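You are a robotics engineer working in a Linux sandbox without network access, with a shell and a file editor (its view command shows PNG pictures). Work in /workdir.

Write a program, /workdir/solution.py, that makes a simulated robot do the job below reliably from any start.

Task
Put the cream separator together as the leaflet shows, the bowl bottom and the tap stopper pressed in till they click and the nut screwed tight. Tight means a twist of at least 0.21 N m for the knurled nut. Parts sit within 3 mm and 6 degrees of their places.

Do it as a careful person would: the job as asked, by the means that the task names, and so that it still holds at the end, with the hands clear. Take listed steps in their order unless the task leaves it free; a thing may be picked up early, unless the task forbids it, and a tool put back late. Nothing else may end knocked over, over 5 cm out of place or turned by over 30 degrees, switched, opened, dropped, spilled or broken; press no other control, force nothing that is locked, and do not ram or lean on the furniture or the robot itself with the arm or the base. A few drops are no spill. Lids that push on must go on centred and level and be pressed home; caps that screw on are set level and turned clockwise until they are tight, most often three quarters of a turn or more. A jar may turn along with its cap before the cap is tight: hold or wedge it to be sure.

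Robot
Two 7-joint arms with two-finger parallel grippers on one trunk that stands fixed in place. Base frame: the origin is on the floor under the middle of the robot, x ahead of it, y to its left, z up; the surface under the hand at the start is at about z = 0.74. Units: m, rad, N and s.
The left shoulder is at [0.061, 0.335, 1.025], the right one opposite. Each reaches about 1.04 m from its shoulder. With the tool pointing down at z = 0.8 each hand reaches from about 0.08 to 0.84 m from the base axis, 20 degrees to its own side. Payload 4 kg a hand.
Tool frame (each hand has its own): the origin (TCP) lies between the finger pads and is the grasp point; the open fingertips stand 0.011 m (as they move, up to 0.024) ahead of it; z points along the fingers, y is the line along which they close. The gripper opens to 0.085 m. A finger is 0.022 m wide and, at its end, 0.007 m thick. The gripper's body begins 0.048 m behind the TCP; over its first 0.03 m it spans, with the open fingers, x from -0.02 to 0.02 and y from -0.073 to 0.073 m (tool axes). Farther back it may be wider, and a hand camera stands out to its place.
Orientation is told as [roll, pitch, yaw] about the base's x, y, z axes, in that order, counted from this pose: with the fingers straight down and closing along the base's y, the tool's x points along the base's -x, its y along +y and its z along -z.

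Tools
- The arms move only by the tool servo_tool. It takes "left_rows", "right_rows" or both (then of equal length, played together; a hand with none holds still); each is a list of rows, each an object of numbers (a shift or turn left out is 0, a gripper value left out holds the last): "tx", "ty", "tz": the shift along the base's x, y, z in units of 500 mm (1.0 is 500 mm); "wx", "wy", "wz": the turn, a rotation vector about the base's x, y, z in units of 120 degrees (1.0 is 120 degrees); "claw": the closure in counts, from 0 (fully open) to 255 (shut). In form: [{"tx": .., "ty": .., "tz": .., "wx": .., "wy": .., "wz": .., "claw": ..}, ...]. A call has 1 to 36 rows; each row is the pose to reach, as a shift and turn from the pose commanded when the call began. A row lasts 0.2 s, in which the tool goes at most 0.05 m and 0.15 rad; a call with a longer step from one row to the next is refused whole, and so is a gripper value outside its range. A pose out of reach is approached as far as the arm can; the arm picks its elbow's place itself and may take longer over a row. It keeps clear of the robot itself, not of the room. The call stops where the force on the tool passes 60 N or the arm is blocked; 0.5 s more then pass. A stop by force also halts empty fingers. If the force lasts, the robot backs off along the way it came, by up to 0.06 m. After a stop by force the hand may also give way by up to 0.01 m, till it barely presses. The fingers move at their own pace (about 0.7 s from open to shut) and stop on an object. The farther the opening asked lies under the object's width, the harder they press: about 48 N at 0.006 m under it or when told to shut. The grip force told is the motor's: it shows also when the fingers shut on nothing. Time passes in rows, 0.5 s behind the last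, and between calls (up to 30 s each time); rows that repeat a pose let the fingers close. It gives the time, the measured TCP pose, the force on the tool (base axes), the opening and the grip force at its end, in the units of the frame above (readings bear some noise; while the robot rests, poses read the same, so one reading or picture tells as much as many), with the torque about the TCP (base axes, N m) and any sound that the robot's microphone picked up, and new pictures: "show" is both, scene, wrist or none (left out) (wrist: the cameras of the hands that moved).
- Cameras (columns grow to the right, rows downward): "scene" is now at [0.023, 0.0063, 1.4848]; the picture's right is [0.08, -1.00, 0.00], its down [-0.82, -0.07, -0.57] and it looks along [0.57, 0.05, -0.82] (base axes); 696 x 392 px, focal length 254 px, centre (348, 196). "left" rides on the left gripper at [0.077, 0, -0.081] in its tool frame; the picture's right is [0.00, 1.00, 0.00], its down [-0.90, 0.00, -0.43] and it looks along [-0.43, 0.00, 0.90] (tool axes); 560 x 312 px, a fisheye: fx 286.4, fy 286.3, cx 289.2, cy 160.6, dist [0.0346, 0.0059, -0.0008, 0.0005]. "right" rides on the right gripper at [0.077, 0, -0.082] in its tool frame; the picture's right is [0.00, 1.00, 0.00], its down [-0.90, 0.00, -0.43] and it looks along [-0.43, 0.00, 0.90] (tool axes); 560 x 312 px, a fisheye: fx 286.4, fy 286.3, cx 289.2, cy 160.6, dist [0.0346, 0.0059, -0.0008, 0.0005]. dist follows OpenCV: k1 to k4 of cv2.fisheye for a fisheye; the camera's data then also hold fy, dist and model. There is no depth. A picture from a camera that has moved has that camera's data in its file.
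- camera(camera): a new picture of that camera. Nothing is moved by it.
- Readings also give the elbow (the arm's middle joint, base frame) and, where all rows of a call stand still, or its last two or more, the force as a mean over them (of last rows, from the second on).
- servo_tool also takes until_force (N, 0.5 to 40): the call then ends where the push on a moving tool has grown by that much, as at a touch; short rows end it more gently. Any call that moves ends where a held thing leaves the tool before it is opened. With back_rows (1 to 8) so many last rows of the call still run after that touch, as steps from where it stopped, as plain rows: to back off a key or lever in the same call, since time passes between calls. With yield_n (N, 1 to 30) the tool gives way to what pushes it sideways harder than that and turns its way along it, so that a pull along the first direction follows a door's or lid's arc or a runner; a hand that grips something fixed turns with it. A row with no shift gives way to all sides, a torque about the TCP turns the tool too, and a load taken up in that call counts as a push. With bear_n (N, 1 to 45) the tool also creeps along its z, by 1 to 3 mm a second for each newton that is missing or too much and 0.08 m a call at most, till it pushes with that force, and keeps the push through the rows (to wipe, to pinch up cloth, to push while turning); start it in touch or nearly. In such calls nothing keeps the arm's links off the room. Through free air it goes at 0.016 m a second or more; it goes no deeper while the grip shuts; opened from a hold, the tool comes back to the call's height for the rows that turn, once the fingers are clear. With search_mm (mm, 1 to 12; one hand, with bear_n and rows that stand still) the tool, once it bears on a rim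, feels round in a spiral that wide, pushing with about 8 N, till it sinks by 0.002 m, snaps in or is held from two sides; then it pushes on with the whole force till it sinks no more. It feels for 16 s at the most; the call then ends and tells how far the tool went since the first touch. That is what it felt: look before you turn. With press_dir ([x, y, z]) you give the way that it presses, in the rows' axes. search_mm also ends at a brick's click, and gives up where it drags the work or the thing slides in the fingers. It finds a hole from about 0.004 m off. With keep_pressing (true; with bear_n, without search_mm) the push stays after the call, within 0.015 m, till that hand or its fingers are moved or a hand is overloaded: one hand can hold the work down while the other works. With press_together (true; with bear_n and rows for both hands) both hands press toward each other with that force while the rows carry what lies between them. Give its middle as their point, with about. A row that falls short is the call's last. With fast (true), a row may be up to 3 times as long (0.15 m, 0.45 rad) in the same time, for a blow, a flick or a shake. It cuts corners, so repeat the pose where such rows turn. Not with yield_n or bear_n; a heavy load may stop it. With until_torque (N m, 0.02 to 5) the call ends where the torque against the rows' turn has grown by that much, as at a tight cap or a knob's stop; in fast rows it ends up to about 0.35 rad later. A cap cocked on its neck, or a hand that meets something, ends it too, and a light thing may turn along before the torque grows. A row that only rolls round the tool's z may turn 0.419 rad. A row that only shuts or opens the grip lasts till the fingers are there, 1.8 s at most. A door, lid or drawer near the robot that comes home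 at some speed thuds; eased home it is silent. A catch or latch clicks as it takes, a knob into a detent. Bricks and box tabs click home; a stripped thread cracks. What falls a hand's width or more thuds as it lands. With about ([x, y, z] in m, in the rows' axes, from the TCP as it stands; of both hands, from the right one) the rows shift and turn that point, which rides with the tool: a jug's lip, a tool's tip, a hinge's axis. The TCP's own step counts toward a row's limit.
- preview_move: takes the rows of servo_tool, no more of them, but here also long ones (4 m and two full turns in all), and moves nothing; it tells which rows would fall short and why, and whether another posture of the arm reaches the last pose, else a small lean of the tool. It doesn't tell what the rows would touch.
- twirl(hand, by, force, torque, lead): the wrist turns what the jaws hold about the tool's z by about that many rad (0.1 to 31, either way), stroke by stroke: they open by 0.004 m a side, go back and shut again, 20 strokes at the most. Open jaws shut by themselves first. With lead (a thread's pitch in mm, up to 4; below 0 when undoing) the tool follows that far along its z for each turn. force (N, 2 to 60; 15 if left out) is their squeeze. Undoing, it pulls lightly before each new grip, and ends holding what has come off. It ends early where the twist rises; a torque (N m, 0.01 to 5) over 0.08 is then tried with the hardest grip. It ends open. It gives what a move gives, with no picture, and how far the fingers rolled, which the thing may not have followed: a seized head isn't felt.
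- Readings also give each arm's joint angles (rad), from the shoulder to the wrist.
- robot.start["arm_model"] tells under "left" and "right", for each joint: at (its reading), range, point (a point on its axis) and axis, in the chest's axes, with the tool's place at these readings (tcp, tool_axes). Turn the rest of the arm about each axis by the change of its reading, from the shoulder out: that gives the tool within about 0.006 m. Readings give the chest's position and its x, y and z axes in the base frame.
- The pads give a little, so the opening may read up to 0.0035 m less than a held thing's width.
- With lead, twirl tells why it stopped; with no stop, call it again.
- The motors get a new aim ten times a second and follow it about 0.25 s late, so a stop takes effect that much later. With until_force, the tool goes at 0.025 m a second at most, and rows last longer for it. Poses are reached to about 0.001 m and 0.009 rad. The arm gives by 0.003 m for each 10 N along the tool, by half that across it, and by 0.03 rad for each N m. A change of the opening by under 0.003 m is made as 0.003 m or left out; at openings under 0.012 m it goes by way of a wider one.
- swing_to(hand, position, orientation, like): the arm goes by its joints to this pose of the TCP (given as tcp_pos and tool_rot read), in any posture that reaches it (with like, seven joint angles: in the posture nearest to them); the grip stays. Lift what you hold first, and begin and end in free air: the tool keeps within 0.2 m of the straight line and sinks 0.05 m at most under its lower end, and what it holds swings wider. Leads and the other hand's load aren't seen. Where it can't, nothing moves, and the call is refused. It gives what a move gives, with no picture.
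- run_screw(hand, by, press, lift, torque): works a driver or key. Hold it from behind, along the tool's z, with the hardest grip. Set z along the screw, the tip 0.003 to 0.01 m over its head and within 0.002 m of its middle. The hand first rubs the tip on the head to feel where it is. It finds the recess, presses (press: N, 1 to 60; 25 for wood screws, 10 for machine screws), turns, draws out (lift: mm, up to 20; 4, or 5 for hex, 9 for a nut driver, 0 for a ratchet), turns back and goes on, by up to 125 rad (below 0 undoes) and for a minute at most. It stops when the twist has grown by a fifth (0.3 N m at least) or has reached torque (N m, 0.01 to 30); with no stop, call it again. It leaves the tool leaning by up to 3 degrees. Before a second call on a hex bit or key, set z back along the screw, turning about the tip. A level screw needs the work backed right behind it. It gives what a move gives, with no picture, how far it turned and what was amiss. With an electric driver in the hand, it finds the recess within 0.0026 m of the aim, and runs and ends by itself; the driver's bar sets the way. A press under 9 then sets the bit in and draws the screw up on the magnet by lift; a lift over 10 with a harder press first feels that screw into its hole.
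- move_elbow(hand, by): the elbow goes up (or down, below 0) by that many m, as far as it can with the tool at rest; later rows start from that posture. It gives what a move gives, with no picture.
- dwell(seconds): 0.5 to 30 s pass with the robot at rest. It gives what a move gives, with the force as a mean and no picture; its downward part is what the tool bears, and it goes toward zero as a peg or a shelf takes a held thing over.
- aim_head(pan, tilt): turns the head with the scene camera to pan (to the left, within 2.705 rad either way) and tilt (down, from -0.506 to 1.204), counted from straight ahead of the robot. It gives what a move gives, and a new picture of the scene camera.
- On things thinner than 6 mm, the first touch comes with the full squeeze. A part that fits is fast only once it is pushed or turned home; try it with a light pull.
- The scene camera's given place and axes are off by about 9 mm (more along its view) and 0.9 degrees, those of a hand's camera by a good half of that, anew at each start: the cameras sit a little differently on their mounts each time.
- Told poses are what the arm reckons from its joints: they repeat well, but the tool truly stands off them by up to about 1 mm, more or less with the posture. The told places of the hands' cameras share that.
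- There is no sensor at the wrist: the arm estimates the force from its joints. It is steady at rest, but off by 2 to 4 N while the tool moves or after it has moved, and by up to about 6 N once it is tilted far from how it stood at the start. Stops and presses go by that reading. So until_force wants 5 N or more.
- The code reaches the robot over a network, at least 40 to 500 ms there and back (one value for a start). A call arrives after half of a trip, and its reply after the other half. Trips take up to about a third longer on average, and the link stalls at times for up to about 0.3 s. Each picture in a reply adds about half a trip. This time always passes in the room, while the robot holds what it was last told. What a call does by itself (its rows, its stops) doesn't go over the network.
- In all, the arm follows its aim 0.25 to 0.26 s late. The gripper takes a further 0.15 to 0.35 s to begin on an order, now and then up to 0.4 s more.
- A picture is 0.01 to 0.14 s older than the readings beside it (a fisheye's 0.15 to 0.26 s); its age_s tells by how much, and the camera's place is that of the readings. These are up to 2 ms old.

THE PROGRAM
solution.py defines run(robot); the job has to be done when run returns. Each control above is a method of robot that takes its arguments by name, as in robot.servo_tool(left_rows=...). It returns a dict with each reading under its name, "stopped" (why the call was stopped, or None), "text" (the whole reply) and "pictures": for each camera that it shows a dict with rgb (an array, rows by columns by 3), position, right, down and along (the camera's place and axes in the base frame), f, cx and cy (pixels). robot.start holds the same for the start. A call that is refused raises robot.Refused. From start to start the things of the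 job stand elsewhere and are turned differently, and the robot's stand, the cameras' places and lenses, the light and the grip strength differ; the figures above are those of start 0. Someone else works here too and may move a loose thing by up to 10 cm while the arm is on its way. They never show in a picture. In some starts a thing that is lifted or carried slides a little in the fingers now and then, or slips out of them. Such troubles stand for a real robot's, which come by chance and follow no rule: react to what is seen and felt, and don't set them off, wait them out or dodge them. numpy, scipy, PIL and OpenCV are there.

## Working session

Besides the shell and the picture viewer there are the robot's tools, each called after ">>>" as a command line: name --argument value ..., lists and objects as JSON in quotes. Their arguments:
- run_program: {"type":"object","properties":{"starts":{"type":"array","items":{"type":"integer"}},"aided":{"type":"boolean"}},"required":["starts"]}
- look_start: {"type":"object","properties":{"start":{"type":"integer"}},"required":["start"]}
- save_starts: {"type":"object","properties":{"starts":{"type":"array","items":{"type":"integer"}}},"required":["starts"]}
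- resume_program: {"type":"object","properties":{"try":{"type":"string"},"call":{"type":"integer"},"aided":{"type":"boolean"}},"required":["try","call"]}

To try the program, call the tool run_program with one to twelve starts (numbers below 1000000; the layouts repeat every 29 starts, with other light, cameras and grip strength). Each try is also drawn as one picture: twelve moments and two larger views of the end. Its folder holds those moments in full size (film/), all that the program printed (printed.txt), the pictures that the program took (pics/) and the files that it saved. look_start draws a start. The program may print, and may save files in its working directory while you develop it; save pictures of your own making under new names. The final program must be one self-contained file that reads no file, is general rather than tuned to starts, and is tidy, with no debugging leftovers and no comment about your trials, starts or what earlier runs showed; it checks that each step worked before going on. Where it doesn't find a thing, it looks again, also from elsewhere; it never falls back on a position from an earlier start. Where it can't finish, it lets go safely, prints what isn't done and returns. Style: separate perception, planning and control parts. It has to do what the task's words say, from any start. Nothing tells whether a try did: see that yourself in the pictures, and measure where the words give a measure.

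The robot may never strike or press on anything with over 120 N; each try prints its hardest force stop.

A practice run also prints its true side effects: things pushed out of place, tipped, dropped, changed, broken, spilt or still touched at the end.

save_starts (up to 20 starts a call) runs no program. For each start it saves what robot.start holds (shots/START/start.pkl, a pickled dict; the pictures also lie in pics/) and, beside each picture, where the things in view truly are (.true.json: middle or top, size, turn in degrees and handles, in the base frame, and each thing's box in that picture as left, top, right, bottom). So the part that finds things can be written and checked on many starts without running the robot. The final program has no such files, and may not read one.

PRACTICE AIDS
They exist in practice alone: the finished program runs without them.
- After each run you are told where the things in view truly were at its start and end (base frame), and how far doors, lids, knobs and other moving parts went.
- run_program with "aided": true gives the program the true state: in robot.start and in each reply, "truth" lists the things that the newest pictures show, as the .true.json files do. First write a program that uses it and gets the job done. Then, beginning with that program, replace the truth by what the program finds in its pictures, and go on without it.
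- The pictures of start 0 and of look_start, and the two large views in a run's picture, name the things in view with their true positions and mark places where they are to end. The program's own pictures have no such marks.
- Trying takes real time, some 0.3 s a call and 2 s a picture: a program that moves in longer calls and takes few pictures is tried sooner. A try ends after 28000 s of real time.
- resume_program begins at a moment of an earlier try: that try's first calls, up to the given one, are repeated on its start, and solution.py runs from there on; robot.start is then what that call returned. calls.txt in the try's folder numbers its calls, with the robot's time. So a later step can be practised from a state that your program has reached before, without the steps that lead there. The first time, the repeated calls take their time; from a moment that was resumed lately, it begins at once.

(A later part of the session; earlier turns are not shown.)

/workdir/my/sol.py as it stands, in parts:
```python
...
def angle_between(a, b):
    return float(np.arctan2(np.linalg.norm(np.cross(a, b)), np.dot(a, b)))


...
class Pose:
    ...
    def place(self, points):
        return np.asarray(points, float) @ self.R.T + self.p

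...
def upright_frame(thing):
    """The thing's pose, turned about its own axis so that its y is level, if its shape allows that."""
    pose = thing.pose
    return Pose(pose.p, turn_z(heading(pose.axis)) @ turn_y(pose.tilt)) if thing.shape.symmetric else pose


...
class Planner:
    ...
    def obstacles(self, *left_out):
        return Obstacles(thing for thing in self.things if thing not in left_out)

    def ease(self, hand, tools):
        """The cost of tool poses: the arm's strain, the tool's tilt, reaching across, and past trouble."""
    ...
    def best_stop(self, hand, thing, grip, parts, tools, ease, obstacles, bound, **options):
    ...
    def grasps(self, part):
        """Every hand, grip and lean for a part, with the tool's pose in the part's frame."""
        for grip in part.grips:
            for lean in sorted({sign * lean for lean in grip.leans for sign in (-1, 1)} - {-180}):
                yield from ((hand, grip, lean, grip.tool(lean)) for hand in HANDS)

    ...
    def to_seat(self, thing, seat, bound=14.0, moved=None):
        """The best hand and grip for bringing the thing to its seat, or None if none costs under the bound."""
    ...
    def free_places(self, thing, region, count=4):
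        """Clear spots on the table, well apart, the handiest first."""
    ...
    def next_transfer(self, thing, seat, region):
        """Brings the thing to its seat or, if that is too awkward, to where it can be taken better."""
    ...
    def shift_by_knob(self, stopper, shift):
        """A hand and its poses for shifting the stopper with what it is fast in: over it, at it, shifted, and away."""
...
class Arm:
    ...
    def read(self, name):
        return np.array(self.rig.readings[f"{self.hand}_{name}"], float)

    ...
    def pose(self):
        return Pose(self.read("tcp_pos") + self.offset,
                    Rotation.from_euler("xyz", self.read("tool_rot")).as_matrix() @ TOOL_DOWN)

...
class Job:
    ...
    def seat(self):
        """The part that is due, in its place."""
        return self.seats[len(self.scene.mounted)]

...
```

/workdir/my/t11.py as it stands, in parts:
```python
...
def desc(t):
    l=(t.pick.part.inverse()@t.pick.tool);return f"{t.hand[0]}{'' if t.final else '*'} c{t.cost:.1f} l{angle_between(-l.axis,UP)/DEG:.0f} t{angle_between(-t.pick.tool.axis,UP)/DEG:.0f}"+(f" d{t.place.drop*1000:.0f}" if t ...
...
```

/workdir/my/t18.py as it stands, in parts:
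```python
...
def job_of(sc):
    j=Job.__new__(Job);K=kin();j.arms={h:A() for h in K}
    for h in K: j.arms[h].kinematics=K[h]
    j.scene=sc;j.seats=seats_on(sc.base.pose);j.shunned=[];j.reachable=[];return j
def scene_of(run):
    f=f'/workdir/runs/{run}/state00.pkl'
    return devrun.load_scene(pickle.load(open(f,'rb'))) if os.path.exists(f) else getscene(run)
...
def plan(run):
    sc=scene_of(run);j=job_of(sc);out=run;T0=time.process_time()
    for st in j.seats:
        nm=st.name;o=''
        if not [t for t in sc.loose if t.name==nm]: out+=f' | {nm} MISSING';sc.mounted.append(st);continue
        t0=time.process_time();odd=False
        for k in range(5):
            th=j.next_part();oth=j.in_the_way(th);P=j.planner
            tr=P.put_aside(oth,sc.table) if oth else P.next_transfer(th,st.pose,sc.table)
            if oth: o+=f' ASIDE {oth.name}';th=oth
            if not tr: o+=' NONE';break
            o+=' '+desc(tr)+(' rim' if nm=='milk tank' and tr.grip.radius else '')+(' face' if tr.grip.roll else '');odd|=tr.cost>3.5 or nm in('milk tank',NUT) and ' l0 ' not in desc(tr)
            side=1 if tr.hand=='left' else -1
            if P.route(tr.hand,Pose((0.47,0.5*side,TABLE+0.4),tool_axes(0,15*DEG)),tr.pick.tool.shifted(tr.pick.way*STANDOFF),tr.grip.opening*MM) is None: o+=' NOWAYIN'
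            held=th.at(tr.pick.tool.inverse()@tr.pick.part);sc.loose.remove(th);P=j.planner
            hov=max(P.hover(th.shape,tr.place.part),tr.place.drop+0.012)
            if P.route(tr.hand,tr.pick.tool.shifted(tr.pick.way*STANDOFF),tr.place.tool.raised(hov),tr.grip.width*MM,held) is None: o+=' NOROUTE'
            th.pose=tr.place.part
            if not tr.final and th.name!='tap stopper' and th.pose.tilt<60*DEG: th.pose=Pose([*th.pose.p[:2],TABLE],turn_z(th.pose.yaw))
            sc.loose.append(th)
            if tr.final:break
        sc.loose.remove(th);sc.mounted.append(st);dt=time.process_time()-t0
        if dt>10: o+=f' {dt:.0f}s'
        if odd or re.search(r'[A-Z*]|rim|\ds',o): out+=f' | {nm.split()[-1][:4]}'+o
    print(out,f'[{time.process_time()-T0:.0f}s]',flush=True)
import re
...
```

```bash
cd /workdir; cat src/f_planning.py
```

```text
# ======================================================================================
# Planning: grips, free room and ways
# ======================================================================================

@dataclass(frozen=True)
class Grip:
    """A way to take a part, in millimetres and degrees.

    The pads close across the part's axis (radius 0) or on its wall. The point at `height` lies
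    `depth` behind the fingertips. With a `band` of heights, the fingertips stop short of its far end,
    and what they cover of it is centred. The fingers lean from the part's axis, about the line
    along which they close, by one of `leans`; that line is turned by `roll` toward the part's axis.
    A high `cost` tells that the grip is not exact, which matters little on the way to the table.
    """

    radius: float
    height: float
    depth: float
    width: float
    opening: float
    leans: tuple
    band: tuple = None
    squeeze: float = 7.0
    cost: float = 0.0
    roll: float = 0.0

    @property
    def closed(self):
        """The opening that is asked for to hold the part, in metres."""
        return max(self.width - self.squeeze, 0) * MM

    def holds(self, gap):
        """Whether an opening of the closed fingers shows that the part is between them."""
        return self.closed + 0.35 * (self.width * MM - self.closed) < gap < (self.width + 6) * MM

    def tool(self, lean):
        """The tool's pose in the part's frame."""
        R = turn([self.roll * DEG, 0, 0]) @ turn_y(lean * DEG) @ TOOL_DOWN
        tips = np.array([0, self.radius, self.height]) + self.depth * R[:, 2]
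        if self.band:
            pad = np.mgrid[-11:11.1:0.5, 0:1, -PAD_LENGTH / MM:0.1:0.5].reshape(3, -1).T @ R.T
            heights, (low, high) = tips[2] + pad[:, 2], self.band
            rise = max(low - heights.min(), 0) if abs(lean) <= 90 else min(high - heights.max(), 0)
            tips += (-tips[0] - pad[np.abs(heights + rise - (low + high) / 2) <= (high - low) / 2, 0].mean(), 0, rise)
        return Pose(tips * MM - fingertip(self.width * MM) * R[:, 2], R)


@dataclass(frozen=True)
class Part:
    """What the job needs to know about a kind of part, in millimetres and degrees.

    `seat` is its height over the table when in place, `proud` how much higher it rests before it is
    pressed or screwed home, `drop` how far it may slide down by itself, and `spout` its heading on
    the base. It is put there with a lean of at most `most_lean`; some leans have an extra cost. From
    `lookout` over its place on, nothing hides it from the hand's camera.
    """

    seat: float
    grips: tuple
    most_lean: float = 50
    lean_costs: tuple = ()
    drop: float = 0.0
    spout: float = 0.0
    proud: float = 0.0
    lookout: float = 0.0


SIDEWAYS = (60, 75, 90, 105)
UPENDED = (120, 130, 140, 160, 180)


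def wall_grips(radius, width, band, opening, leans=(0, 12, 24, 36, 48, 60), **options):
    height = band[leans[0] > 90]
    return tuple(Grip(side * radius, height, 5, width, opening, leans, band, **options) for side in (-1, 1))


def skirt_grips(depth):
    return wall_grips(52.3, 3.5, (0, depth), 14, UPENDED, cost=1)


PARTS = {
    "bowl bottom": Part(92, (Grip(0, 42, 12, 14, 32, (50, 58, 66, 74, 82, 90, 100, 111, 125, 140)),
                             Grip(0, 58, 9, 14, 32, (40, 50, 58, 66, 74, 82, 90, 100, 111, 125), cost=0.3),
                             Grip(0, 72, 12, 14, 32, (0, 15, 30), cost=0.3),
                             Grip(0, 76, 8, 14, 28, (45, *SIDEWAYS, 120), cost=1.5),
                             Grip(0, 5, 6, 74, 85, (105, *UPENDED), cost=2),
                             *(Grip(-37 * side, 7, 20, 14, 28, (0,), cost=2, roll=90 * side) for side in (-1, 1))),
                        most_lean=91, proud=7),
    "rubber ring": Part(102, (*wall_grips(33.3, 5.4, (0.6, 5.6), 15, (0, 24, 36, 42, 48, 55, 62)),
                              Grip(0, 3, 3, 72, 85, (0, 48, 55, 62, 70), (0.6, 5.6), cost=4)), drop=5),
    "milk distributor": Part(106, (Grip(0, 38, 12, 21, 40, (0, 10, 20, 30, 40, 50, *SIDEWAYS)),
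                                   Grip(0, 42, 6, 21, 36, (0, 20, 40, *SIDEWAYS, 120), cost=0.5),
                                   Grip(0, 1, 4.5, 54, 66, (105, *UPENDED), squeeze=5, cost=1))),
    "cone disc": Part(111, (Grip(0, 1, 4.5, 56, 68, (0, 8, 16, 24, *SIDEWAYS, *UPENDED), squeeze=5),
                            Grip(0, 1, 4.5, 56, 64, (0, 15, 30, 45), (-0.3, 2), squeeze=5, cost=0.6)), drop=18),
    "necked disc": Part(135, (Grip(0, 22, 5, 28.7, 44, (0, 10, 20, 30, 45), (16.5, 28.4)),
                              Grip(0, 27, 5, 28.7, 44, SIDEWAYS, cost=1),
                              Grip(0, 1, 4.5, 56, 68, (*SIDEWAYS, *UPENDED), squeeze=5, cost=1))),
    "bowl hood": Part(107, (Grip(0, 55, 5, 39, 56, (0, 10, 20, 30, 40), (49, 61.5)),
                            Grip(0, 58, 6, 39, 56, SIDEWAYS, cost=1),
                            Grip(0, 14, 10, 72, 85, (0, 30, *SIDEWAYS, *UPENDED), cost=1.5))),
    "knurled nut": Part(168.5, (Grip(0, 6.5, 5, 32, 46, (0, 1.5, 3, 12, 24, 36, 48, 132, 140, 160, 180), (1.6, 11.4)),
                                Grip(0, 6.5, 6, 32, 46, (*SIDEWAYS, 120))),
                        most_lean=3, lean_costs=((1.5, 3), (3, 6)), proud=9),
    "skim milk spout": Part(90.5, (*wall_grips(56.9, 3.7, (55, 67.6), 14), *skirt_grips(5.5),
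                                   *wall_grips(54.7, 7.8, (0, 24), 18, UPENDED)), spout=180),
    "cream spout": Part(152.3, (*wall_grips(56.8, 3.7, (19, 35.4), 15), *skirt_grips(5.5)), spout=235),
    "float chamber": Part(181.5, (*wall_grips(57.3, 3, (29.5, 39.2), 15), *skirt_grips(5.5))),
    "milk float": Part(193, (Grip(0, 20, 4, 12.6, 30, (0, 10, 20, 30, 38, 46, 55), (16, 24.2)),
                             Grip(0, 7, 5, 50, 64, (0, 15, 30), (1.6, 12), cost=1),
                             Grip(0, 6, 5, 50, 64, (*SIDEWAYS, *UPENDED), cost=1)), drop=12),
    "milk tank": Part(214, (Grip(0, 17, 5, 25, 42, (0, 6, 12, 18, 24), (10.5, 26)),
                            *wall_grips(86, 3, (62, 92.5), 18, cost=8), *skirt_grips(3.4))),
    "tap stopper": Part(224, (Grip(0, 96, 8, 25.5, 40, (0, 15, 30, 40, 50, 58, 66, 76, 90, 105)),
                              Grip(0, 96, 3, 25.5, 40, (40, 50, 58, 66, 76, 90, 105, 120), cost=0.3),
                              *(Grip(0, z, 3, 12, 26, (70, 90, 110, 130, 160, 180), cost=2) for z in (25, 60))),
                        most_lean=67, lean_costs=((30, 2), (40, 2), (50, 2)), proud=7, lookout=90),
}

FORK = Grip(0, 10, 6, 16, 34, (0, 15, 30, 45, 60, 75))
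KNOB = Grip(0, 96, 8, 25.5, 40, (-45, -30, -15, 0, 15, 30, 45))

STEPS = ("bowl bottom", "rubber ring", "milk distributor", *["cone disc"] * 6, "necked disc", "bowl hood",
         "knurled nut", "skim milk spout", "cream spout", "float chamber", "milk float", "milk tank", "tap stopper")
DISC_PITCH = 4 * MM


def seats_on(base):
    """Every part in its place, in the order of the leaflet."""
    return [Thing(name, SHAPES[name], Pose(base.p + (PARTS[name].seat * MM + DISC_PITCH * STEPS[:k].count(name)) * UP,
                                           turn_z(base.yaw + PARTS[name].spout * DEG))) for k, name in enumerate(STEPS)]


FINE_TURNS = [Pose(R=turn_z(angle)) for angle in np.arange(0, 360, 3) * DEG]
TURNS = FINE_TURNS[::5]
BODY_SHAPE = Shape(HAND_BODY)
FOREARM_SHAPE = Shape([rod(WHITE, 48, (0, 0, z), (0, 0, z + 30)) for z in range(-30, 300, 30)])
AMPLE = 8 * MM
STANDOFF = 45 * MM
PRESS_REACH = 12 * MM
MOST_DROP = 40 * MM
DETOUR_COST = 4.0


@lru_cache(maxsize=None)
def finger_shapes(gap_mm):
    return Shape(finger_pads(gap_mm * MM)), Shape(finger_links(gap_mm * MM))


class Obstacles:
    """The table and some things on it, made ready for many checks of distance."""

    def __init__(self, things):
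        self.things = list(things)
        self.hulls = [thing.pose.place(thing.shape.hull) for thing in self.things]
        self.low = np.reshape([hull.min(0) for hull in self.hulls], (-1, 3))
        self.high = np.reshape([hull.max(0) for hull in self.hulls], (-1, 3))

    def room(self, shape, pose, limit=AMPLE):
        """The distance of a shape at a pose from the nearest obstacle (below 0 in overlap), up to a limit."""
        points = pose.place(shape.hull)
        low, high = points.min(0), points.max(0)
        room, reach = min(limit, low[2] - TABLE), max(limit, 0)
        for k in np.nonzero(((self.low < high + reach) & (self.high > low - reach)).all(1))[0]:
            thing = self.things[k]
            for solid, local in ((thing.shape, thing.pose.local(points)), (shape, pose.local(self.hulls[k]))):
                near = ((local > solid.low - reach) & (local < solid.high + reach)).all(1)
                if near.any():
                    room = min(room, solid.distance(local[near]).min())
        return room

    def hand_room(self, kinematics, pose, gap, limit=AMPLE):
        """How much room the hand and forearm have beyond the least that each piece of them needs."""
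        pads, links = finger_shapes(round(gap / MM))
        room = limit
        for shape, need in ((BODY_SHAPE, 6 * MM), (pads, 0.5 * MM), (links, 2 * MM), (FOREARM_SHAPE, 25 * MM)):
            if room > -3 * MM:
                at = kinematics.forearm(pose) if shape is FOREARM_SHAPE else pose
                room = self.room(shape, at, room + need) - need
        return room


def upright_frame(thing):
    """The thing's pose, turned about its own axis so that its y is level, if its shape allows that."""
    pose = thing.pose
    return Pose(pose.p, turn_z(heading(pose.axis)) @ turn_y(pose.tilt)) if thing.shape.symmetric else pose


def change(shape, before, after):
    """The least motion that takes a shape from one pose to another."""
    R = turn(swing(before.axis, after.axis)) @ before.R if shape.symmetric else after.R
    return Pose(after.p, R) @ before.inverse()


def resting_pose(shape, R):
    """The pose of a turned shape that rests on the table, with its centre over the base frame's origin."""
    return Pose([*-(R @ shape.centre)[:2], TABLE - (shape.hull @ R[2]).min()], R)


@dataclass
class Stop:
    """Where the tool takes or leaves a part (with the part's pose), and the way back from there."""

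    tool: Pose
    part: Pose
    way: np.ndarray
    cost: float
    drop: float = 0.0


@dataclass
class Transfer:
    hand: str
    grip: Grip
    pick: Stop
    place: Stop
    cost: float
    final: bool = True


class Planner:
    """Chooses hands, grips and ways among the things that are known."""

    def __init__(self, kinematics, things, shunned):
        self.kinematics, self.things, self.shunned = kinematics, things, shunned

    def obstacles(self, *left_out):
        return Obstacles(thing for thing in self.things if thing not in left_out)

    def ease(self, hand, tools):
        """The cost of tool poses: the arm's strain, the tool's tilt, reaching across, and past trouble."""
        kinematics = self.kinematics[hand]
        p, R = np.array([tool.p for tool in tools]), np.array([tool.R for tool in tools])
        tilt = np.arccos(np.clip(-R[:, 2, 2], -1, 1))
        across = np.maximum(-np.sign(kinematics.shoulder[1]) * p[:, 1], 0)
        spin = kinematics.upright_posture(p, R)[0][:, 6]
        trouble = sum(2 * np.exp(-((p - pose.p) ** 2).sum(1) / 0.1 ** 2 - ((R - pose.R) ** 2).sum((1, 2)) / 0.3)
                      for side, pose in self.shunned if side == hand)
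        return (kinematics.strain(p, R) + 0.8 * tilt ** 2 + 3 * R[:, 2, 1] ** 2 + (across / 0.15) ** 2 + trouble
                + 0.08 * spin ** 2 + np.where((across > 0.25) | (tilt > 92 * DEG), np.inf, 0))

    def stop(self, hand, thing, grip, part, tool, obstacles, most_drop=0.0, straight_up=False):
        """Checks the room for taking or leaving the thing at a pose. Returns None if there is too little."""
        kinematics, opening = self.kinematics[hand], grip.opening * MM
        drop = 0.0
        while (room := min(obstacles.hand_room(kinematics, tool.raised(drop), gap)
                           for gap in (grip.width * MM, opening))) <= 0:
            drop += max(1.5 * MM, 0.1 * MM - room)
            if drop > most_drop:
                return None
        itself = Obstacles([thing.at(part.raised(drop))])
        snug = min(obstacles.room(thing.shape, part), 0) - MM
        up = unit(UP - tool.R[:, 1] * tool.R[2, 1])
        stops = []
        for extra, way in ((0, up), (0.3, -tool.axis))[:1 if straight_up else 2]:
            least = room
            for back in (0.0, 0.012, 0.026, STANDOFF):
                away = tool.raised(drop).shifted(back * way)
                last = min(near.hand_room(kinematics, away, opening) for near in (itself, obstacles))
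                least = min(least, last + 2 * MM)
                if least <= 2 * MM * (room > 2 * MM) or obstacles.room(thing.shape, part.shifted(back * way)) < snug:
                    break
            else:
                if np.isfinite(kinematics.strain(away.p, away.R)):
                    crowding = 1.0 * (1 - min(least / (4 * MM), 1)) ** 2 + 0.3 * (1 - least / AMPLE)
                    narrow = 2.0 * max(1 - last / (5 * MM), 0)
                    stops.append(Stop(tool, part, way, extra + narrow + crowding * (drop == 0) + drop / 0.02, drop))
                    if not narrow:
                        break
        return min(stops, key=lambda stop: stop.cost, default=None)

    def best_stop(self, hand, thing, grip, parts, tools, ease, obstacles, bound, **options):
        best = None
        for k in np.argsort(ease):
            if ease[k] >= (min(best.cost - 0.15 - best.drop / 0.02, bound) if best else bound):
                break
            stop = self.stop(hand, thing, grip, parts[k], tools[k], obstacles, **options)
            if stop:
                stop.cost += ease[k]
                best = stop if best is None or stop.cost < best.cost else best
        return best

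    def grasps(self, part):
        """Every hand, grip and lean for a part, with the tool's pose in the part's frame."""
        for grip in part.grips:
            for lean in sorted({sign * lean for lean in grip.leans for sign in (-1, 1)} - {-180}):
                yield from ((hand, grip, lean, grip.tool(lean)) for hand in HANDS)

    def can_take(self, thing, *left_out, bound=7.0):
        """Whether some grip on the thing has room and is not too awkward, if some other things were gone."""
        start, obstacles = upright_frame(thing), self.obstacles(thing, *left_out)
        for hand, grip, _, held in self.grasps(PARTS[thing.name]):
            tools = [start @ spin @ held for spin in TURNS]
            if self.best_stop(hand, thing, grip, [start] * len(tools), tools, self.ease(hand, tools), obstacles, bound):
                return True
        return False

    def to_seat(self, thing, seat, bound=14.0, moved=None):
        """The best hand and grip for bringing the thing to its seat, or None if none costs under the bound."""
        part, start = PARTS[thing.name], upright_frame(thing)
        obstacles = self.obstacles(thing, moved)
        spins, azimuths = (TURNS, TURNS[:1]) if thing.shape.symmetric else (TURNS[:1], TURNS)
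        picks, places = [start @ spin for spin in spins], [seat @ spin for spin in spins]
        options = []
        for (hand, grip, lean, held), azimuth in itertools.product(self.grasps(part), azimuths):
            if abs(lean) <= part.most_lean:
                tools = [[pose @ azimuth @ held for pose in poses] for poses in (picks, places)]
                ease = [self.ease(hand, poses) for poses in tools]
                ease[1] += dict(part.lean_costs).get(abs(lean), 0)
                options.append((grip.cost + ease[0].min() + ease[1].min(), hand, grip, tools, ease))
        best = None
        for least, hand, grip, tools, ease in sorted(options, key=lambda option: option[0]):
            if least >= bound:
                break
            place = self.best_stop(hand, thing, grip, places, tools[1], ease[1], obstacles,
                                   bound - grip.cost - ease[0].min(), most_drop=part.drop * MM, straight_up=True)
            pick = place and self.best_stop(hand, thing, grip, picks, tools[0], ease[0], obstacles,
                                            bound - grip.cost - place.cost)
            if pick and grip.cost + pick.cost + place.cost < bound:
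                best = Transfer(hand, grip, pick, place, grip.cost + pick.cost + place.cost)
                bound = best.cost - 0.2
        return best

    def free_places(self, thing, region, count=4):
        """Clear spots on the table, well apart, the handiest first."""
        taken, places = (~region).astype(np.uint8), []
        for other in self.things:
            if other is not thing:
                cells = np.array(cell_of(other.pose.place(other.shape.hull))[::-1], np.int32).T
                cv2.fillConvexPoly(taken, cv2.convexHull(np.ascontiguousarray(cells)), 1)
        room = cv2.distanceTransform(1 - taken, cv2.DIST_L2, 3) * CELL - thing.shape.radius
        reach = np.min([np.linalg.norm(GRID - k.shoulder[:2], axis=2) for k in self.kinematics.values()], axis=0)
        worth = (np.minimum(room, 0.08) - 0.6 * np.maximum(np.abs(reach - 0.5) - 0.08, 0)
                 - 0.1 * np.linalg.norm(GRID - thing.centre[:2], axis=2))
        worth[room < 0.012] = -np.inf
        while len(places) < count and np.isfinite(worth.max()):
            places.append(GRID.reshape(-1, 2)[worth.argmax()])
            worth[near_cells(places[-1], 0.12)] = -np.inf
        return places

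    def settings(self, hand, thing, grip, held, places):
        """Poses of a part and of the tool that holds it, with costs, for leaving the part at some places.

        It is left as it usually rests, or so tilted that it falls into that attitude, or else as it lies now; one that
        is upside down may be laid on its side. One that lies is best taken again with its top toward a shoulder.
        """
        rest = RESTING_TILTS[thing.name][0] if thing.name == "tap stopper" else 0
        now = round(thing.pose.tilt / DEG)
        tilts = {now: 6} if now < 125 else {now: 15, 85: 7}
        tilts.update({rest + tilt: 2 * (tilt / 45) ** 2 for tilt in (0, 15, 30, 45, 55)})
        fingers_down = turn_z(-heading(held.axis - 0.1 * held.R[:, 0]))
        hand_points = np.vstack([BODY_SHAPE.hull, finger_shapes(grip.opening)[1].hull])
        parts, tools, costs = [], [], []
        for tilt, cost in tilts.items():
            part = resting_pose(thing.shape, turn_y(tilt * DEG) @ fingers_down)
            tool = part @ held
            drop = max(0, TABLE + 6 * MM - tool.place(hand_points)[:, 2].min())
            if drop < MOST_DROP and tool.axis[2] < 0.05:
                for (k, place), spin in itertools.product(enumerate(places), TURNS[::2]):
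                    move = Pose([*place, 0], spin.R)
                    home = self.kinematics["left" if place[1] > 0 else "right"].shoulder[:2] - place
                    askew = 1 - np.cos(heading(spin.R @ part.axis) - heading(home))
                    parts.append(move @ part)
                    tools.append(move @ tool)
                    costs.append(cost + drop / 0.03 + 0.3 * k + 2 * askew * (60 < tilt < 150))
        return parts, tools, self.ease(hand, tools) + costs if tools else np.array([np.inf])

    def set_down(self, hand, thing, grip, held, places, bound=20.0):
        """The best stop for leaving a thing, which is held in a given way, at one of some free places."""
        return self.best_stop(hand, thing, grip, *self.settings(hand, thing, grip, held, places),
                              self.obstacles(thing), bound, most_drop=MOST_DROP)

    def put_aside(self, thing, region):
        """The best hand and grip for moving the thing to a free place and righting it, or None."""
        return self.to_table(thing, region) or self.to_table(thing, region, spins=FINE_TURNS)

    def to_table(self, thing, region, bound=20.0, spins=TURNS):
        start, obstacles, places = upright_frame(thing), self.obstacles(thing), self.free_places(thing, region)
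        options, best = [], None
        for hand, grip, _, held in self.grasps(PARTS[thing.name]):
            tools = [start @ spin @ held for spin in spins]
            ease = self.ease(hand, tools) + min(grip.cost, 2)
            if ease.min() < bound:
                rest = self.settings(hand, thing, grip, held, places)[2].min()
                options.append((ease.min() + rest, rest, hand, grip, tools, ease))
        for least, rest, hand, grip, tools, ease in sorted(options, key=lambda option: option[0]):
            if least >= bound:
                break
            pick = self.best_stop(hand, thing, grip, [start] * len(tools), tools, ease, obstacles, bound - rest)
            place = pick and self.set_down(hand, thing, grip, start.inverse() @ pick.tool, places, bound - pick.cost)
            if place and pick.cost + place.cost < bound:
                best = Transfer(hand, grip, pick, place, pick.cost + place.cost, final=False)
                bound = best.cost - 0.2
        return best

    def next_transfer(self, thing, seat, region):
        """Brings the thing to its seat or, if that is too awkward, to where it can be taken better."""
        direct = self.to_seat(thing, seat)
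        if not direct:
            return self.put_aside(thing, region)
        spare = direct.cost - DETOUR_COST
        first = spare > 0 and self.to_table(thing, region, spare)
        worthwhile = first and self.to_seat(thing.at(first.place.part), seat, spare - first.cost, moved=thing)
        return first if worthwhile else direct

    def handiest(self, choices, gap, *left_out):
        """Of some series of tool poses, each with a cost, the easiest that has room, and the hand for it."""
        obstacles = self.obstacles(*left_out)
        rated = [(cost + self.ease(hand, poses).mean(), hand, poses) for cost, poses in choices for hand in HANDS]
        for cost, hand, poses in sorted(rated, key=lambda choice: choice[0]):
            if np.isfinite(cost) and all(obstacles.hand_room(self.kinematics[hand], pose, gap) > 0 for pose in poses):
                return hand, poses
        return None, None

    def press(self, point):
        """A hand, and poses on its way down to a point with shut fingertips, as upright as the arm allows."""
        choices = []
        for side, lean in itertools.product(range(0, 360, 30), range(-30, 31, 5)):
            R = tool_axes(side * DEG, lean * DEG)
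            tool = Pose(point - R @ (-np.clip(lean / 20, -1, 1) * 9 * MM, 0, fingertip(0)), R)
            choices.append((0.15 * abs(lean), [tool.raised(STANDOFF), tool.raised(PRESS_REACH)]))
        return self.handiest(choices, 0.0)

    def turn_by_pipe(self, spout, angle):
        """A hand and its poses for turning a spout with open fingers: over the pipe's end, along the arc, and away."""
        pipe, choices = spout.shape.pipe, []
        end = spout.pose @ Pose((pipe.high[0] - 15 * MM, 0, pipe.low[2]))
        play = np.sign(angle) * (FORK.opening - FORK.width) / 2 * MM * spout.pose.R[:, 1]
        for spin, lean in itertools.product((0, np.pi), FORK.leans):
            first = end @ Pose(R=turn_z(spin)) @ FORK.tool(lean * np.cos(spin))
            arc = [first.shifted(play).turned(turn_z(share * angle), spout.pose.p) for share in np.linspace(0, 1, 7)]
            last = first.turned(turn_z(angle), spout.pose.p)
            over, away = (pose.shifted(-STANDOFF * pose.axis) for pose in (first, last))
            choices.append((0.0, [over, first, *arc, last, away]))
        return self.handiest(choices, FORK.opening * MM, spout)

    def shift_by_knob(self, stopper, shift):
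        """A hand and its poses for shifting the stopper with what it is fast in: over it, at it, shifted, and away."""
        choices = []
        for spin, lean in itertools.product(TURNS[::2], KNOB.leans):
            first = stopper.pose @ spin @ KNOB.tool(lean)
            last = first.shifted(shift)
            choices.append((0.02 * abs(lean), [first.raised(STANDOFF), first, last, last.raised(STANDOFF)]))
        return self.handiest(choices, KNOB.opening * MM, stopper)

    def hover(self, hand, thing, target, tool):
        """How far over its target a part is clear of all that it goes onto or into and, if the arm can, in view."""
        obstacles = self.obstacles()
        for height in np.arange(0.12, 0.014, -0.004):
            if obstacles.room(thing.shape, target.raised(height), 0.011) < 0.01:
                break
        higher = np.arange(PARTS[thing.name].lookout * MM, height, -0.01)
        reached = [rise for rise in higher if np.isfinite(self.kinematics[hand].strain(tool.p + rise * UP, tool.R))]
        return max([height + 0.004, *reached])

    def viewpoints(self, hand, mount, thing, distance, earlier):
        """Tool poses that have the thing in view at about a distance, each with a cost."""
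        obstacles, centre = self.obstacles(), thing.centre
        points = thing.pose.place(thing.shape.skin[::len(thing.shape.skin) // 30 + 1])
        poses = [Pose(centre - R @ (0.015, 0, ahead + 0.4 * thing.shape.radius), R)
                 for side, lean in itertools.product(range(0, 360, 30), (-10, 10, 30))
                 for R in [tool_axes(side * DEG, lean * DEG)] for ahead in (distance, distance + 0.08)]
        sights = unit([(pose @ mount).p - centre for pose in poses])
        costs = self.ease(hand, poses) + np.tile((0, 1.5), len(poses) // 2)
        for view in earlier:
            costs += 3 * np.exp(-((sights - unit(view.camera.p - centre)) ** 2).sum(1) / 0.4 ** 2)
        choices = []
        for k in np.argsort(costs):
            if np.isfinite(costs[k]) and len(choices) < 8 and obstacles.hand_room(
                    self.kinematics[hand], poses[k], MAX_GAP, 0.021) > 0.02:
                eye = (poses[k] @ mount).p
                hidden = hidden_by([other for other in self.things if other is not thing], points, eye)
                choices.append((costs[k] + 4 * hidden.mean(), poses[k]))
        return choices

    def ways(self, hand, start, goal):
        """Ways from one tool pose to another, the lowest first: up, across and down."""
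        kinematics, low, high = self.kinematics[hand], *sorted((start.p[2], goal.p[2]))
        for height in sorted({*(low + np.arange(0, 0.5, 0.03)), high}):
            a, b = (kinematics.eased(pose, height) if height > pose.p[2] else pose for pose in (start, goal))
            up = [*glide(start, a, 0.025), a] if a is not start else []
            down = [b, *glide(b, goal, 0.02)] if b is not goal else []
            yield [*up, *glide(a, b), *down]
            yield [*up, *kinematics.sweep(a, b), *down]
            for share in (0.5, 0.1, 0.9) if height >= high else ():
                middle = a.p + share * (b.p - a.p)
                easy = kinematics.within_reach(Pose(middle, tool_axes(heading(middle - kinematics.shoulder), 20 * DEG)),
                                               0.66)
                yield [*up, *kinematics.sweep(a, easy), *kinematics.sweep(easy, b), *down]

    def route(self, hand, start, goal, gap, held=None):
        """The lowest way with room from one tool pose to another, or None.

        The pose of a held thing is given in the tool's frame. Near the two ends, as little room will
        do as there is at the end itself.
        """
        kinematics, obstacles, limit = self.kinematics[hand], self.obstacles(), 0.03

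        def rooms(pose):
            return np.array([obstacles.hand_room(kinematics, pose, gap, limit),
                             obstacles.room(held.shape, pose @ held.pose, limit) if held else limit])

        def need(pose):
            return np.minimum(margin, np.min([room - 2 * MM + widening * max(np.hypot(*(pose.p - end.p)[:2]) - 0.01, 0)
                                              for end, room in ends], axis=0))

        def is_clear(path):
            found = np.zeros((len(path), 2))
            for k in np.argsort(np.abs(np.arange(len(path)) - len(path) // 2) % 4, kind="stable"):
                found[k] = rooms(path[k])
                if (found[k] < need(path[k])).any():
                    return False
            between = (pose for k, (a, b) in enumerate(zip(path, path[1:])) if found[k:k + 2].min() < limit - MM
                       for pose in glide(a, b, 8 * MM, 0.05)[:-1])
            return all((rooms(pose) >= 0.7 * need(pose) - MM).all() for pose in between)

        def way_out(end):
            """The poses that lead sideways from an end to where the way up is free."""
            for distance, angle in [(0, 0), *itertools.product((0.025, 0.05, 0.08, 0.12), range(0, 360, 30))]:
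                aside = [end, *glide(end, end.shifted(distance * level(angle * DEG)), 0.015)]
                path = aside + glide(aside[-1], kinematics.eased(aside[-1], end.p[2] + 0.12), 0.025)
                if kinematics.can_follow(path) and is_clear(path):
                    return aside
            return [end]

        ends = [(end, rooms(end)) for end in (start, goal)]
        for margin, widening, dodge in ((0.02, 0.15, False), (0.008, 0.04, False), (0.005, 0.03, True), (0, 0, True)):
            first, last = (way_out(end) if dodge else [end] for end in (start, goal))
            for middle in self.ways(hand, first[-1], last[-1]):
                path = [*first, *middle, *last[-2::-1]]
                if kinematics.can_follow(path) and is_clear(path):
                    return path[1:]
        return None
```

```bash
cd /workdir/my; export OMP_NUM_THREADS=1 OPENBLAS_NUM_THREADS=1; sed -i 's/P.hover(th.shape,tr.place.part)/P.hover(tr.hand,th,tr.place.part,tr.place.tool)/' t18.py
python - <<'E'
s=open('t18.py').read()
if 'KNOB' not in s:
    s=s.replace("    print(out,f'[","    st=sc.mounted[-1];P=j.planner;h,w=P.shift_by_knob(st,np.array([.003,0,0]));out+=f' KNOB {h} {w and round(angle_between(-w[1].axis,UP)/DEG)}'\n    print(out,f'[")
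open('t18.py','w').write(s)
E
ls scenes | head -40; time timeout 560 python t18.py $(cd ../runs; ls -d 027_* 029_*)
```

```text
008_start14.pkl
008_start14_ref.pkl
008_start14_sc.pkl
009_start0.pkl
009_start0_ref.pkl
009_start0_sc.pkl
009_start1.pkl
009_start10.pkl
009_start10_ref.pkl
009_start10_sc.pkl
009_start11.pkl
009_start11_ref.pkl
009_start11_sc.pkl
009_start1_ref.pkl
009_start1_sc.pkl
009_start2.pkl
009_start2_ref.pkl
009_start2_sc.pkl
009_start3.pkl
009_start3_ref.pkl
009_start3_sc.pkl
009_start4.pkl
009_start4_ref.pkl
009_start4_sc.pkl
009_start5.pkl
009_start5_ref.pkl
009_start5_sc.pkl
009_start6.pkl
009_start6_ref.pkl
009_start6_sc.pkl
009_start7.pkl
009_start7_ref.pkl
009_start7_sc.pkl
009_start8.pkl
009_start8_ref.pkl
009_start8_sc.pkl
009_start9.pkl
009_start9_ref.pkl
009_start9_sc.pkl
027_start10 KNOB right 0 [21s]
027_start11 | bott r c4.0 l82 t39 | nut l* c1.6 l12 t12 r c1.7 l0 t0 KNOB left 15 [29s]
027_start25 | bowl bottom MISSING KNOB left 15 [18s]
027_start26 | tank l c0.8 l12 t12 | stop r* c2.3 l90 t2 r c3.1 l66 t26 KNOB left 15 [20s]
027_start27 | stop r* c2.6 l90 t4 r c2.9 l66 t21 KNOB left 0 [21s]
027_start28 | nut l c6.0 l2 t1 KNOB left 15 [22s]
027_start6 | bott r c3.5 l66 t47 | nut r* c1.9 l36 t36 r c1.6 l0 t0 | tank l c0.3 l6 t6 | stop r* c2.5 l90 t3 r c3.1 l66 t21 KNOB right 15 [27s]
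027_start9 | bott r* c5.9 l105 t13 l c0.3 l0 t0 KNOB left 15 [26s]
029_start2031 | bott r c3.8 l90 t25 | tank l c0.9 l12 t12 | stop r* c2.7 l120 t25 r* c0.5 l105 t3 r* c0.5 l105 t3 r* c0.5 l105 t3 r* c0.5 l105 t3 KNOB right 15 [20s]
029_start2032 | bott r* c7.0 l105 t13 d19 r c0.7 l0 t0 KNOB left 0 [27s]
029_start2034 | tank l c0.2 l6 t6 | stop r* c3.6 l105 t11 l c2.2 l66 t36 KNOB left 15 [17s]
029_start2037 | nut r c6.4 l2 t1 KNOB right 15 [19s]
029_start2042 | nut l c6.1 l2 t2 | tank l c0.3 l12 t12 | stop r* c1.6 l120 t34 r c3.4 l66 t36 KNOB left 15 [21s]
029_start2043 | tank l c0.7 l12 t12 | stop r* c2.6 l90 t3 r c3.2 l66 t26 KNOB right 0 [19s]
029_start2044 | bott ASIDE milk float l* c2.3 l20 t20 l c3.6 l90 t26 | spou l* c1.0 l24 t24 l c1.7 l12 t12 | tank l c2.2 l24 t24 KNOB left 15 [22s]
029_start2046 | tank l c0.2 l6 t6 | stop r c4.7 l66 t25 KNOB left 0 [22s]
029_start2045 | bott l* c7.1 l90 t24 face l c0.3 l0 t0 27s | nut l* c1.2 l24 t24 l c1.6 l0 t0 | tank l c0.2 l6 t6 KNOB left 15 [40s]
029_start2047 | tank l c0.3 l6 t6 KNOB right 15 [18s]
029_start2048 | tank l c0.3 l12 t12 KNOB left 15 [17s]
029_start2049 | bott ASIDE tap stopper r* c2.9 l90 t4 r c3.2 l66 t47 14s | tank l c0.2 l6 t6 KNOB left 15 [30s]
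real	3m59.527s
user	7m34.455s
sys	0m0.558s
```

```bash
cd /workdir/my; export OMP_NUM_THREADS=1 OPENBLAS_NUM_THREADS=1; grep -n "plan tap" ../runs/029_start2031/log.txt; cat ../src/e_kinematics.py; cat > t30.py <<'E'
from t18 import *
run=sys.argv[1]
sc=scene_of(run);j=job_of(sc)
sc.mounted=j.seats[:-1];sc.loose=[t for t in sc.loose if t.name=='tap stopper'];th=sc.loose[0]
print(sc.base.pose.p, th.pose.p, th.pose.axis, sc.board.pose.p, sc.leaflet.pose.p)
for k in range(3):
    P=j.planner
    d=P.to_seat(th,j.seat.pose);print('direct',d and desc(d))
    print(P.free_places(th,sc.table))
    tr=P.next_transfer(th,j.seat.pose,sc.table);print(desc(tr),tr.place.part.p,tr.place.part.axis)
    th.pose=tr.place.part
    if tr.final:break
E
python t30.py 029_start2031
```

```text
660:   plan tap stopper right finalFalse c2.1 lean-105 tilt18/18 drop0 h96 0s
661:   plan tap stopper right finalFalse c2.1 lean-105 tilt18/18 drop0 h96 0s
698:   plan tap stopper right finalTrue c3.1 lean-66 tilt25/66 drop0 h96 0s


# ======================================================================================
# Planning: what the arms reach
# ======================================================================================

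TOOL_DOWN = np.diag([-1.0, 1.0, -1.0])


def tool_axes(camera_side, lean=0.0):
    """Tool orientation with the camera toward a heading and the fingers leaning toward that side."""
    return turn_z(camera_side + np.pi) @ turn_y(lean) @ TOOL_DOWN


def rows_between(a, b, step=0.04, twist=0.13):
    """How many rows of a servo call it takes to get from one pose to another."""
    return max(np.linalg.norm(b.p - a.p) / step, np.linalg.norm(rotvec_of(b.R @ a.R.T)) / twist)


def glide(start, end, step=0.04, twist=0.13):
    """Poses on the straight way from one pose to another."""
    rotvec, count = rotvec_of(end.R @ start.R.T), int(rows_between(start, end, step, twist)) + 1
    return [Pose(start.p + (end.p - start.p) * k / count, turn(rotvec * k / count) @ start.R)
            for k in range(1, count)] + [end]


class Kinematics:
    """One arm's joints, from the model that the robot tells."""

    STRETCH = 0.734

    def __init__(self, model, chest):
        points = chest.place(model["point"])
        self.chest, self.shoulder = chest.p, np.r_[points[0, :2], points[1, 2]]
        self.upper = np.linalg.norm(points[3] - points[1])
        self.fore = np.linalg.norm(points[5] - points[3])
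        self.hand = np.linalg.norm(chest.place(model["tcp"]) - points[5])
        self.mirror = np.sign(np.dot(model["axis"][6], model["tool_axes"][2]))

    def upright_posture(self, p, R):
        """Joint angles with the elbow at its highest, for one or many tool poses, and the arm's stretch."""
        z, y = R[..., 2], R[..., 1]
        line = p - self.hand * z - self.shoulder
        stretch = np.linalg.norm(line, axis=-1)
        d = np.clip(stretch, 0.15, self.upper + self.fore - 1e-4)
        pan, out = np.arctan2(line[..., 1], line[..., 0]), np.hypot(line[..., 0], line[..., 1])
        lift = np.arctan2(out, line[..., 2]) - np.arccos((self.upper ** 2 + d * d - self.fore ** 2)
                                                         / (2 * self.upper * d))
        bend = np.arccos((d * d - self.upper ** 2 - self.fore ** 2) / (2 * self.upper * self.fore))
        slope = lift + bend
        fore = np.stack([np.sin(slope) * np.cos(pan), np.sin(slope) * np.sin(pan), np.cos(slope)], -1)
        hinge, wrist = np.stack([-np.sin(pan), np.cos(pan), 0 * pan], -1), unit(np.cross(fore, z))

        def about(axis, a, b):
            return np.arctan2((np.cross(a, b) * axis).sum(-1), (a * b).sum(-1))

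        joints = [-self.mirror * pan, lift, 0 * pan, bend, self.mirror * about(fore, hinge, wrist),
                  np.arccos(np.clip((fore * z).sum(-1), -1, 1)), self.mirror * about(z, -wrist, y)]
        return np.stack(joints, -1), stretch

    def tool_pose(self, joints):
        """The tool's pose in a posture with the elbow at its highest."""
        pan, lift, _, bend, roll, pitch, spin = joints * [-self.mirror, 1, 1, 1, self.mirror, 1, self.mirror]
        upper, fore = (np.sin(slope) * level(pan) + np.cos(slope) * UP for slope in (lift, lift + bend))
        wrist = turn(fore * roll) @ level(pan + np.pi / 2)
        z = turn(wrist * pitch) @ fore
        y = turn(z * spin) @ -wrist
        return Pose(self.shoulder + self.upper * upper + self.fore * fore + self.hand * z, np.c_[np.cross(y, z), y, z])

    def sweep(self, start, end):
        """Poses on the way from one pose to another when all joints turn evenly."""
        (a, _), (b, _) = self.upright_posture(start.p, start.R), self.upright_posture(end.p, end.R)
        shares = np.linspace(0, 1, 13)
        poses = [self.tool_pose(a + (b - a) * share) for share in shares]
        rows = np.cumsum([0] + [rows_between(*pair) + 1e-6 for pair in zip(poses, poses[1:])])
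        shares = np.interp(np.linspace(0, rows[-1], int(rows[-1]) + 2), rows, shares)
        return [self.tool_pose(a + (b - a) * share) for share in shares[1:-1]] + [end]

    def strain(self, p, R):
        """How awkward tool poses are for the arm: 0 at ease, infinite where out of reach."""
        joints, stretch = self.upright_posture(p, R)
        _, lift, _, bend, roll, pitch, spin = np.moveaxis(joints, -1, 0)
        from_chest = p - self.hand * R[..., 2] - self.chest
        from_trunk = np.linalg.norm(np.maximum(from_chest, (-np.inf, -np.inf, 0)), axis=-1)
        overs = ((stretch - 0.68) / 0.04, (bend - 2.15) / 0.25, (pitch - 1.75) / 0.2, (0.45 - pitch) / 0.25,
                 (np.abs(spin) - 2.4) / 0.35, (np.abs(roll) - 1.9) / 0.6, (0.2 - lift) / 0.3,
                 (0.33 - from_trunk) / 0.045)
        cost = sum(np.maximum(over, 0) ** 2 for over in overs)
        beyond = ((stretch > self.STRETCH) | (bend > 2.47) | (pitch > 2.0) | (np.abs(spin) > 2.95)
                  | (np.abs(roll) > 2.8) | (from_trunk < 0.25))
        return np.where(beyond, np.inf, cost)

    def within_reach(self, pose, stretch=0.715):
        """The pose, drawn level toward the shoulder if it lies too far out."""
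        line = pose.p - self.hand * pose.axis - self.shoulder
        out = np.hypot(line[0], line[1])
        allowed = np.sqrt(max(stretch ** 2 - line[2] ** 2, 0.01))
        return pose.shifted(min(0.0, allowed - out) * level(heading(line)))

    def eased(self, pose, height):
        """The pose lifted to a height, and drawn in or leaned outward as far as the arm needs."""
        lifted = pose.raised(height - pose.p[2])
        outward = level(heading(pose.p - self.shoulder) - np.pi / 2)
        for lean in np.arange(0, 45, 5) * DEG:
            leaned = lifted.turned(turn(outward * lean), lifted.p)
            if np.isfinite(self.strain(leaned.p, leaned.R)):
                return leaned
        return self.within_reach(lifted)

    def forearm(self, pose):
        """Where the forearm lies at a tool pose: the wrist, with z toward the elbow."""
        (pan, lift, *_), _ = self.upright_posture(pose.p, pose.R)
        elbow = self.shoulder + self.upper * (np.sin(lift) * level(-self.mirror * pan) + np.cos(lift) * UP)
        wrist = pose.p - self.hand * pose.axis
        return Pose(wrist, turn(swing(UP, elbow - wrist)))

    def can_follow(self, path):
        """Whether the arm gets along the path without meeting a limit or flipping its wrist."""
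        p, R = np.array([pose.p for pose in path]), np.array([pose.R for pose in path])
        joints, _ = self.upright_posture(p, R)
        return np.isfinite(self.strain(p, R)[2:]).all() and np.abs(np.diff(joints, axis=0)).max(initial=0) < 0.9
[ 0.675 -0.05   0.74 ] [ 0.782 -0.484  0.759] [ 0.407 -0.909 -0.09 ] [ 0.678 -0.398  0.74 ] [ 0.884 -0.434  0.74 ]
direct None
[array([0.572, 0.178]), array([0.638, 0.28 ]), array([ 0.569, -0.605]), array([ 0.53 , -0.173])]
r* c2.7 l120 t25 [ 0.613 -0.631  0.774] [-0.847  0.489 -0.208]
direct None
[array([ 0.569, -0.605]), array([0.572, 0.178]), array([ 0.527, -0.173]), array([0.638, 0.28 ])]
r* c0.5 l105 t3 [ 0.613 -0.631  0.774] [-0.847  0.489 -0.208]
direct None
[array([ 0.569, -0.605]), array([0.572, 0.178]), array([ 0.527, -0.173]), array([0.638, 0.28 ])]
r* c0.5 l105 t3 [ 0.613 -0.631  0.774] [-0.847  0.489 -0.208]
```

```bash
cd /workdir/my; export OMP_NUM_THREADS=1 OPENBLAS_NUM_THREADS=1; cat >> t30.py <<'E'
P=j.planner;part=PARTS[th.name];start=upright_frame(th);obs=P.obstacles(th)
for hand,grip,lean,held in P.grasps(part):
    if abs(lean)>part.most_lean: continue
    picks=[start@s for s in TURNS];places=[j.seat.pose@s for s in TURNS]
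    t0=[p@held for p in picks];t1=[p@held for p in places];e0=P.ease(hand,t0);e1=P.ease(hand,t1)
    a=P.best_stop(hand,th,grip,picks,t0,e0,obs,30);b=P.best_stop(hand,th,grip,places,t1,e1,obs,30,straight_up=True)
    print(hand,grip.depth,lean,'%.1f %.1f'%(e0.min(),e1.min()),a and round(a.cost,1),b and round(b.cost,1))
E
python t30.py 029_start2031 | tail -60; grep -n "RESTING_TILTS" -A4 ../src/[a-d]*.py | head -40; grep -n "tap stopper" ../src/b_shapes.py -A3
```

```text
[ 0.675 -0.05   0.74 ] [ 0.782 -0.484  0.759] [ 0.407 -0.909 -0.09 ] [ 0.678 -0.398  0.74 ] [ 0.884 -0.434  0.74 ]
direct None
[array([0.572, 0.178]), array([0.638, 0.28 ]), array([ 0.569, -0.605]), array([ 0.53 , -0.173])]
r* c2.7 l120 t25 [ 0.613 -0.631  0.774] [-0.847  0.489 -0.208]
direct None
[array([ 0.569, -0.605]), array([0.572, 0.178]), array([ 0.527, -0.173]), array([0.638, 0.28 ])]
r* c0.5 l105 t3 [ 0.613 -0.631  0.774] [-0.847  0.489 -0.208]
direct None
[array([ 0.569, -0.605]), array([0.572, 0.178]), array([ 0.527, -0.173]), array([0.638, 0.28 ])]
r* c0.5 l105 t3 [ 0.613 -0.631  0.774] [-0.847  0.489 -0.208]
left 8 -66 inf 1.2 None 1.2
right 8 -66 1.6 1.1 None 1.1
left 8 -58 inf 1.0 None 1.0
right 8 -58 2.0 1.0 None 1.0
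left 8 -50 inf 0.9 None 0.9
right 8 -50 3.0 0.8 None 0.8
left 8 -40 inf 0.8 None 0.8
right 8 -40 3.8 0.6 None 0.6
left 8 -30 inf 0.8 None 0.8
right 8 -30 4.6 0.5 None 0.5
left 8 -15 inf 4.0 None None
right 8 -15 inf 0.9 None 0.9
left 8 0 inf inf None None
right 8 0 inf inf None None
left 8 15 inf 1.6 None None
right 8 15 inf 0.1 None 0.1
left 8 30 inf 0.3 None 0.3
right 8 30 3.4 0.2 None 0.2
left 8 40 inf 0.5 None 0.5
right 8 40 2.9 0.4 None 0.4
left 8 50 inf 0.8 None 0.8
right 8 50 2.1 0.7 None 0.7
left 8 58 inf 1.1 None 1.1
right 8 58 1.5 1.1 None 1.1
left 8 66 inf 1.4 None 1.4
right 8 66 1.1 1.3 None 1.3
left 3 -66 inf 1.2 None 1.2
right 3 -66 1.6 1.1 None 1.1
left 3 -58 inf 1.0 None 1.0
right 3 -58 2.0 1.0 None 1.0
left 3 -50 inf 0.9 None 0.9
right 3 -50 3.0 0.8 None 0.8
left 3 -40 inf 0.8 None 0.8
right 3 -40 3.8 0.6 None 0.6
left 3 40 inf 0.5 None 0.5
right 3 40 2.9 0.4 None 0.4
left 3 50 inf 0.8 None 0.8
right 3 50 2.1 0.7 None 0.7
left 3 58 inf 1.1 None 1.1
right 3 58 1.5 1.1 None 1.1
left 3 66 inf 1.4 None 1.4
right 3 66 1.1 1.3 None 1.3
../src/d_tracking.py:13:RESTING_TILTS = {  # in the order in which the parts are searched for: the most telling first
../src/d_tracking.py-14-    "milk tank": (0,), "skim milk spout": (0,), "cream spout": (0,), "float chamber": (0,), "bowl hood": (0, 12),
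../src/d_tracking.py-15-    "milk distributor": (0, 20), "milk float": (0,), "tap stopper": (87, 78, 99), "bowl bottom": (111, 117, 105),
../src/d_tracking.py-16-    "knurled nut": (0,), "necked disc": (0,), "rubber ring": (0,), "cone disc": (0,)}
../src/d_tracking.py-17-
--
../src/d_tracking.py:154:        for name, tilts in RESTING_TILTS.items():
../src/d_tracking.py-155-            if sum(thing.name == name for thing in self.loose) < len(BOARD_PLACES.get(name, [name])):
../src/d_tracking.py-156-                found = self.search(name, views, OpenGround, self.table, tilts)
../src/d_tracking.py-157-                if found and found.score > SURE:
../src/d_tracking.py-158-                    self.loose.append(fit_resting(found, views, self.around(found)))
56:    "tap stopper": Shape([
57-        Lathe(WHITE, [(0, 0.4), (4.4, 0.4), (5.9, 3), (6, 88.3), (0, 88.3)]),
58-        Lathe(DARK, [(0, 88.3), (12.6, 88.3), (12.6, 104), (0, 104)])]),
59-    "base": Shape([
```

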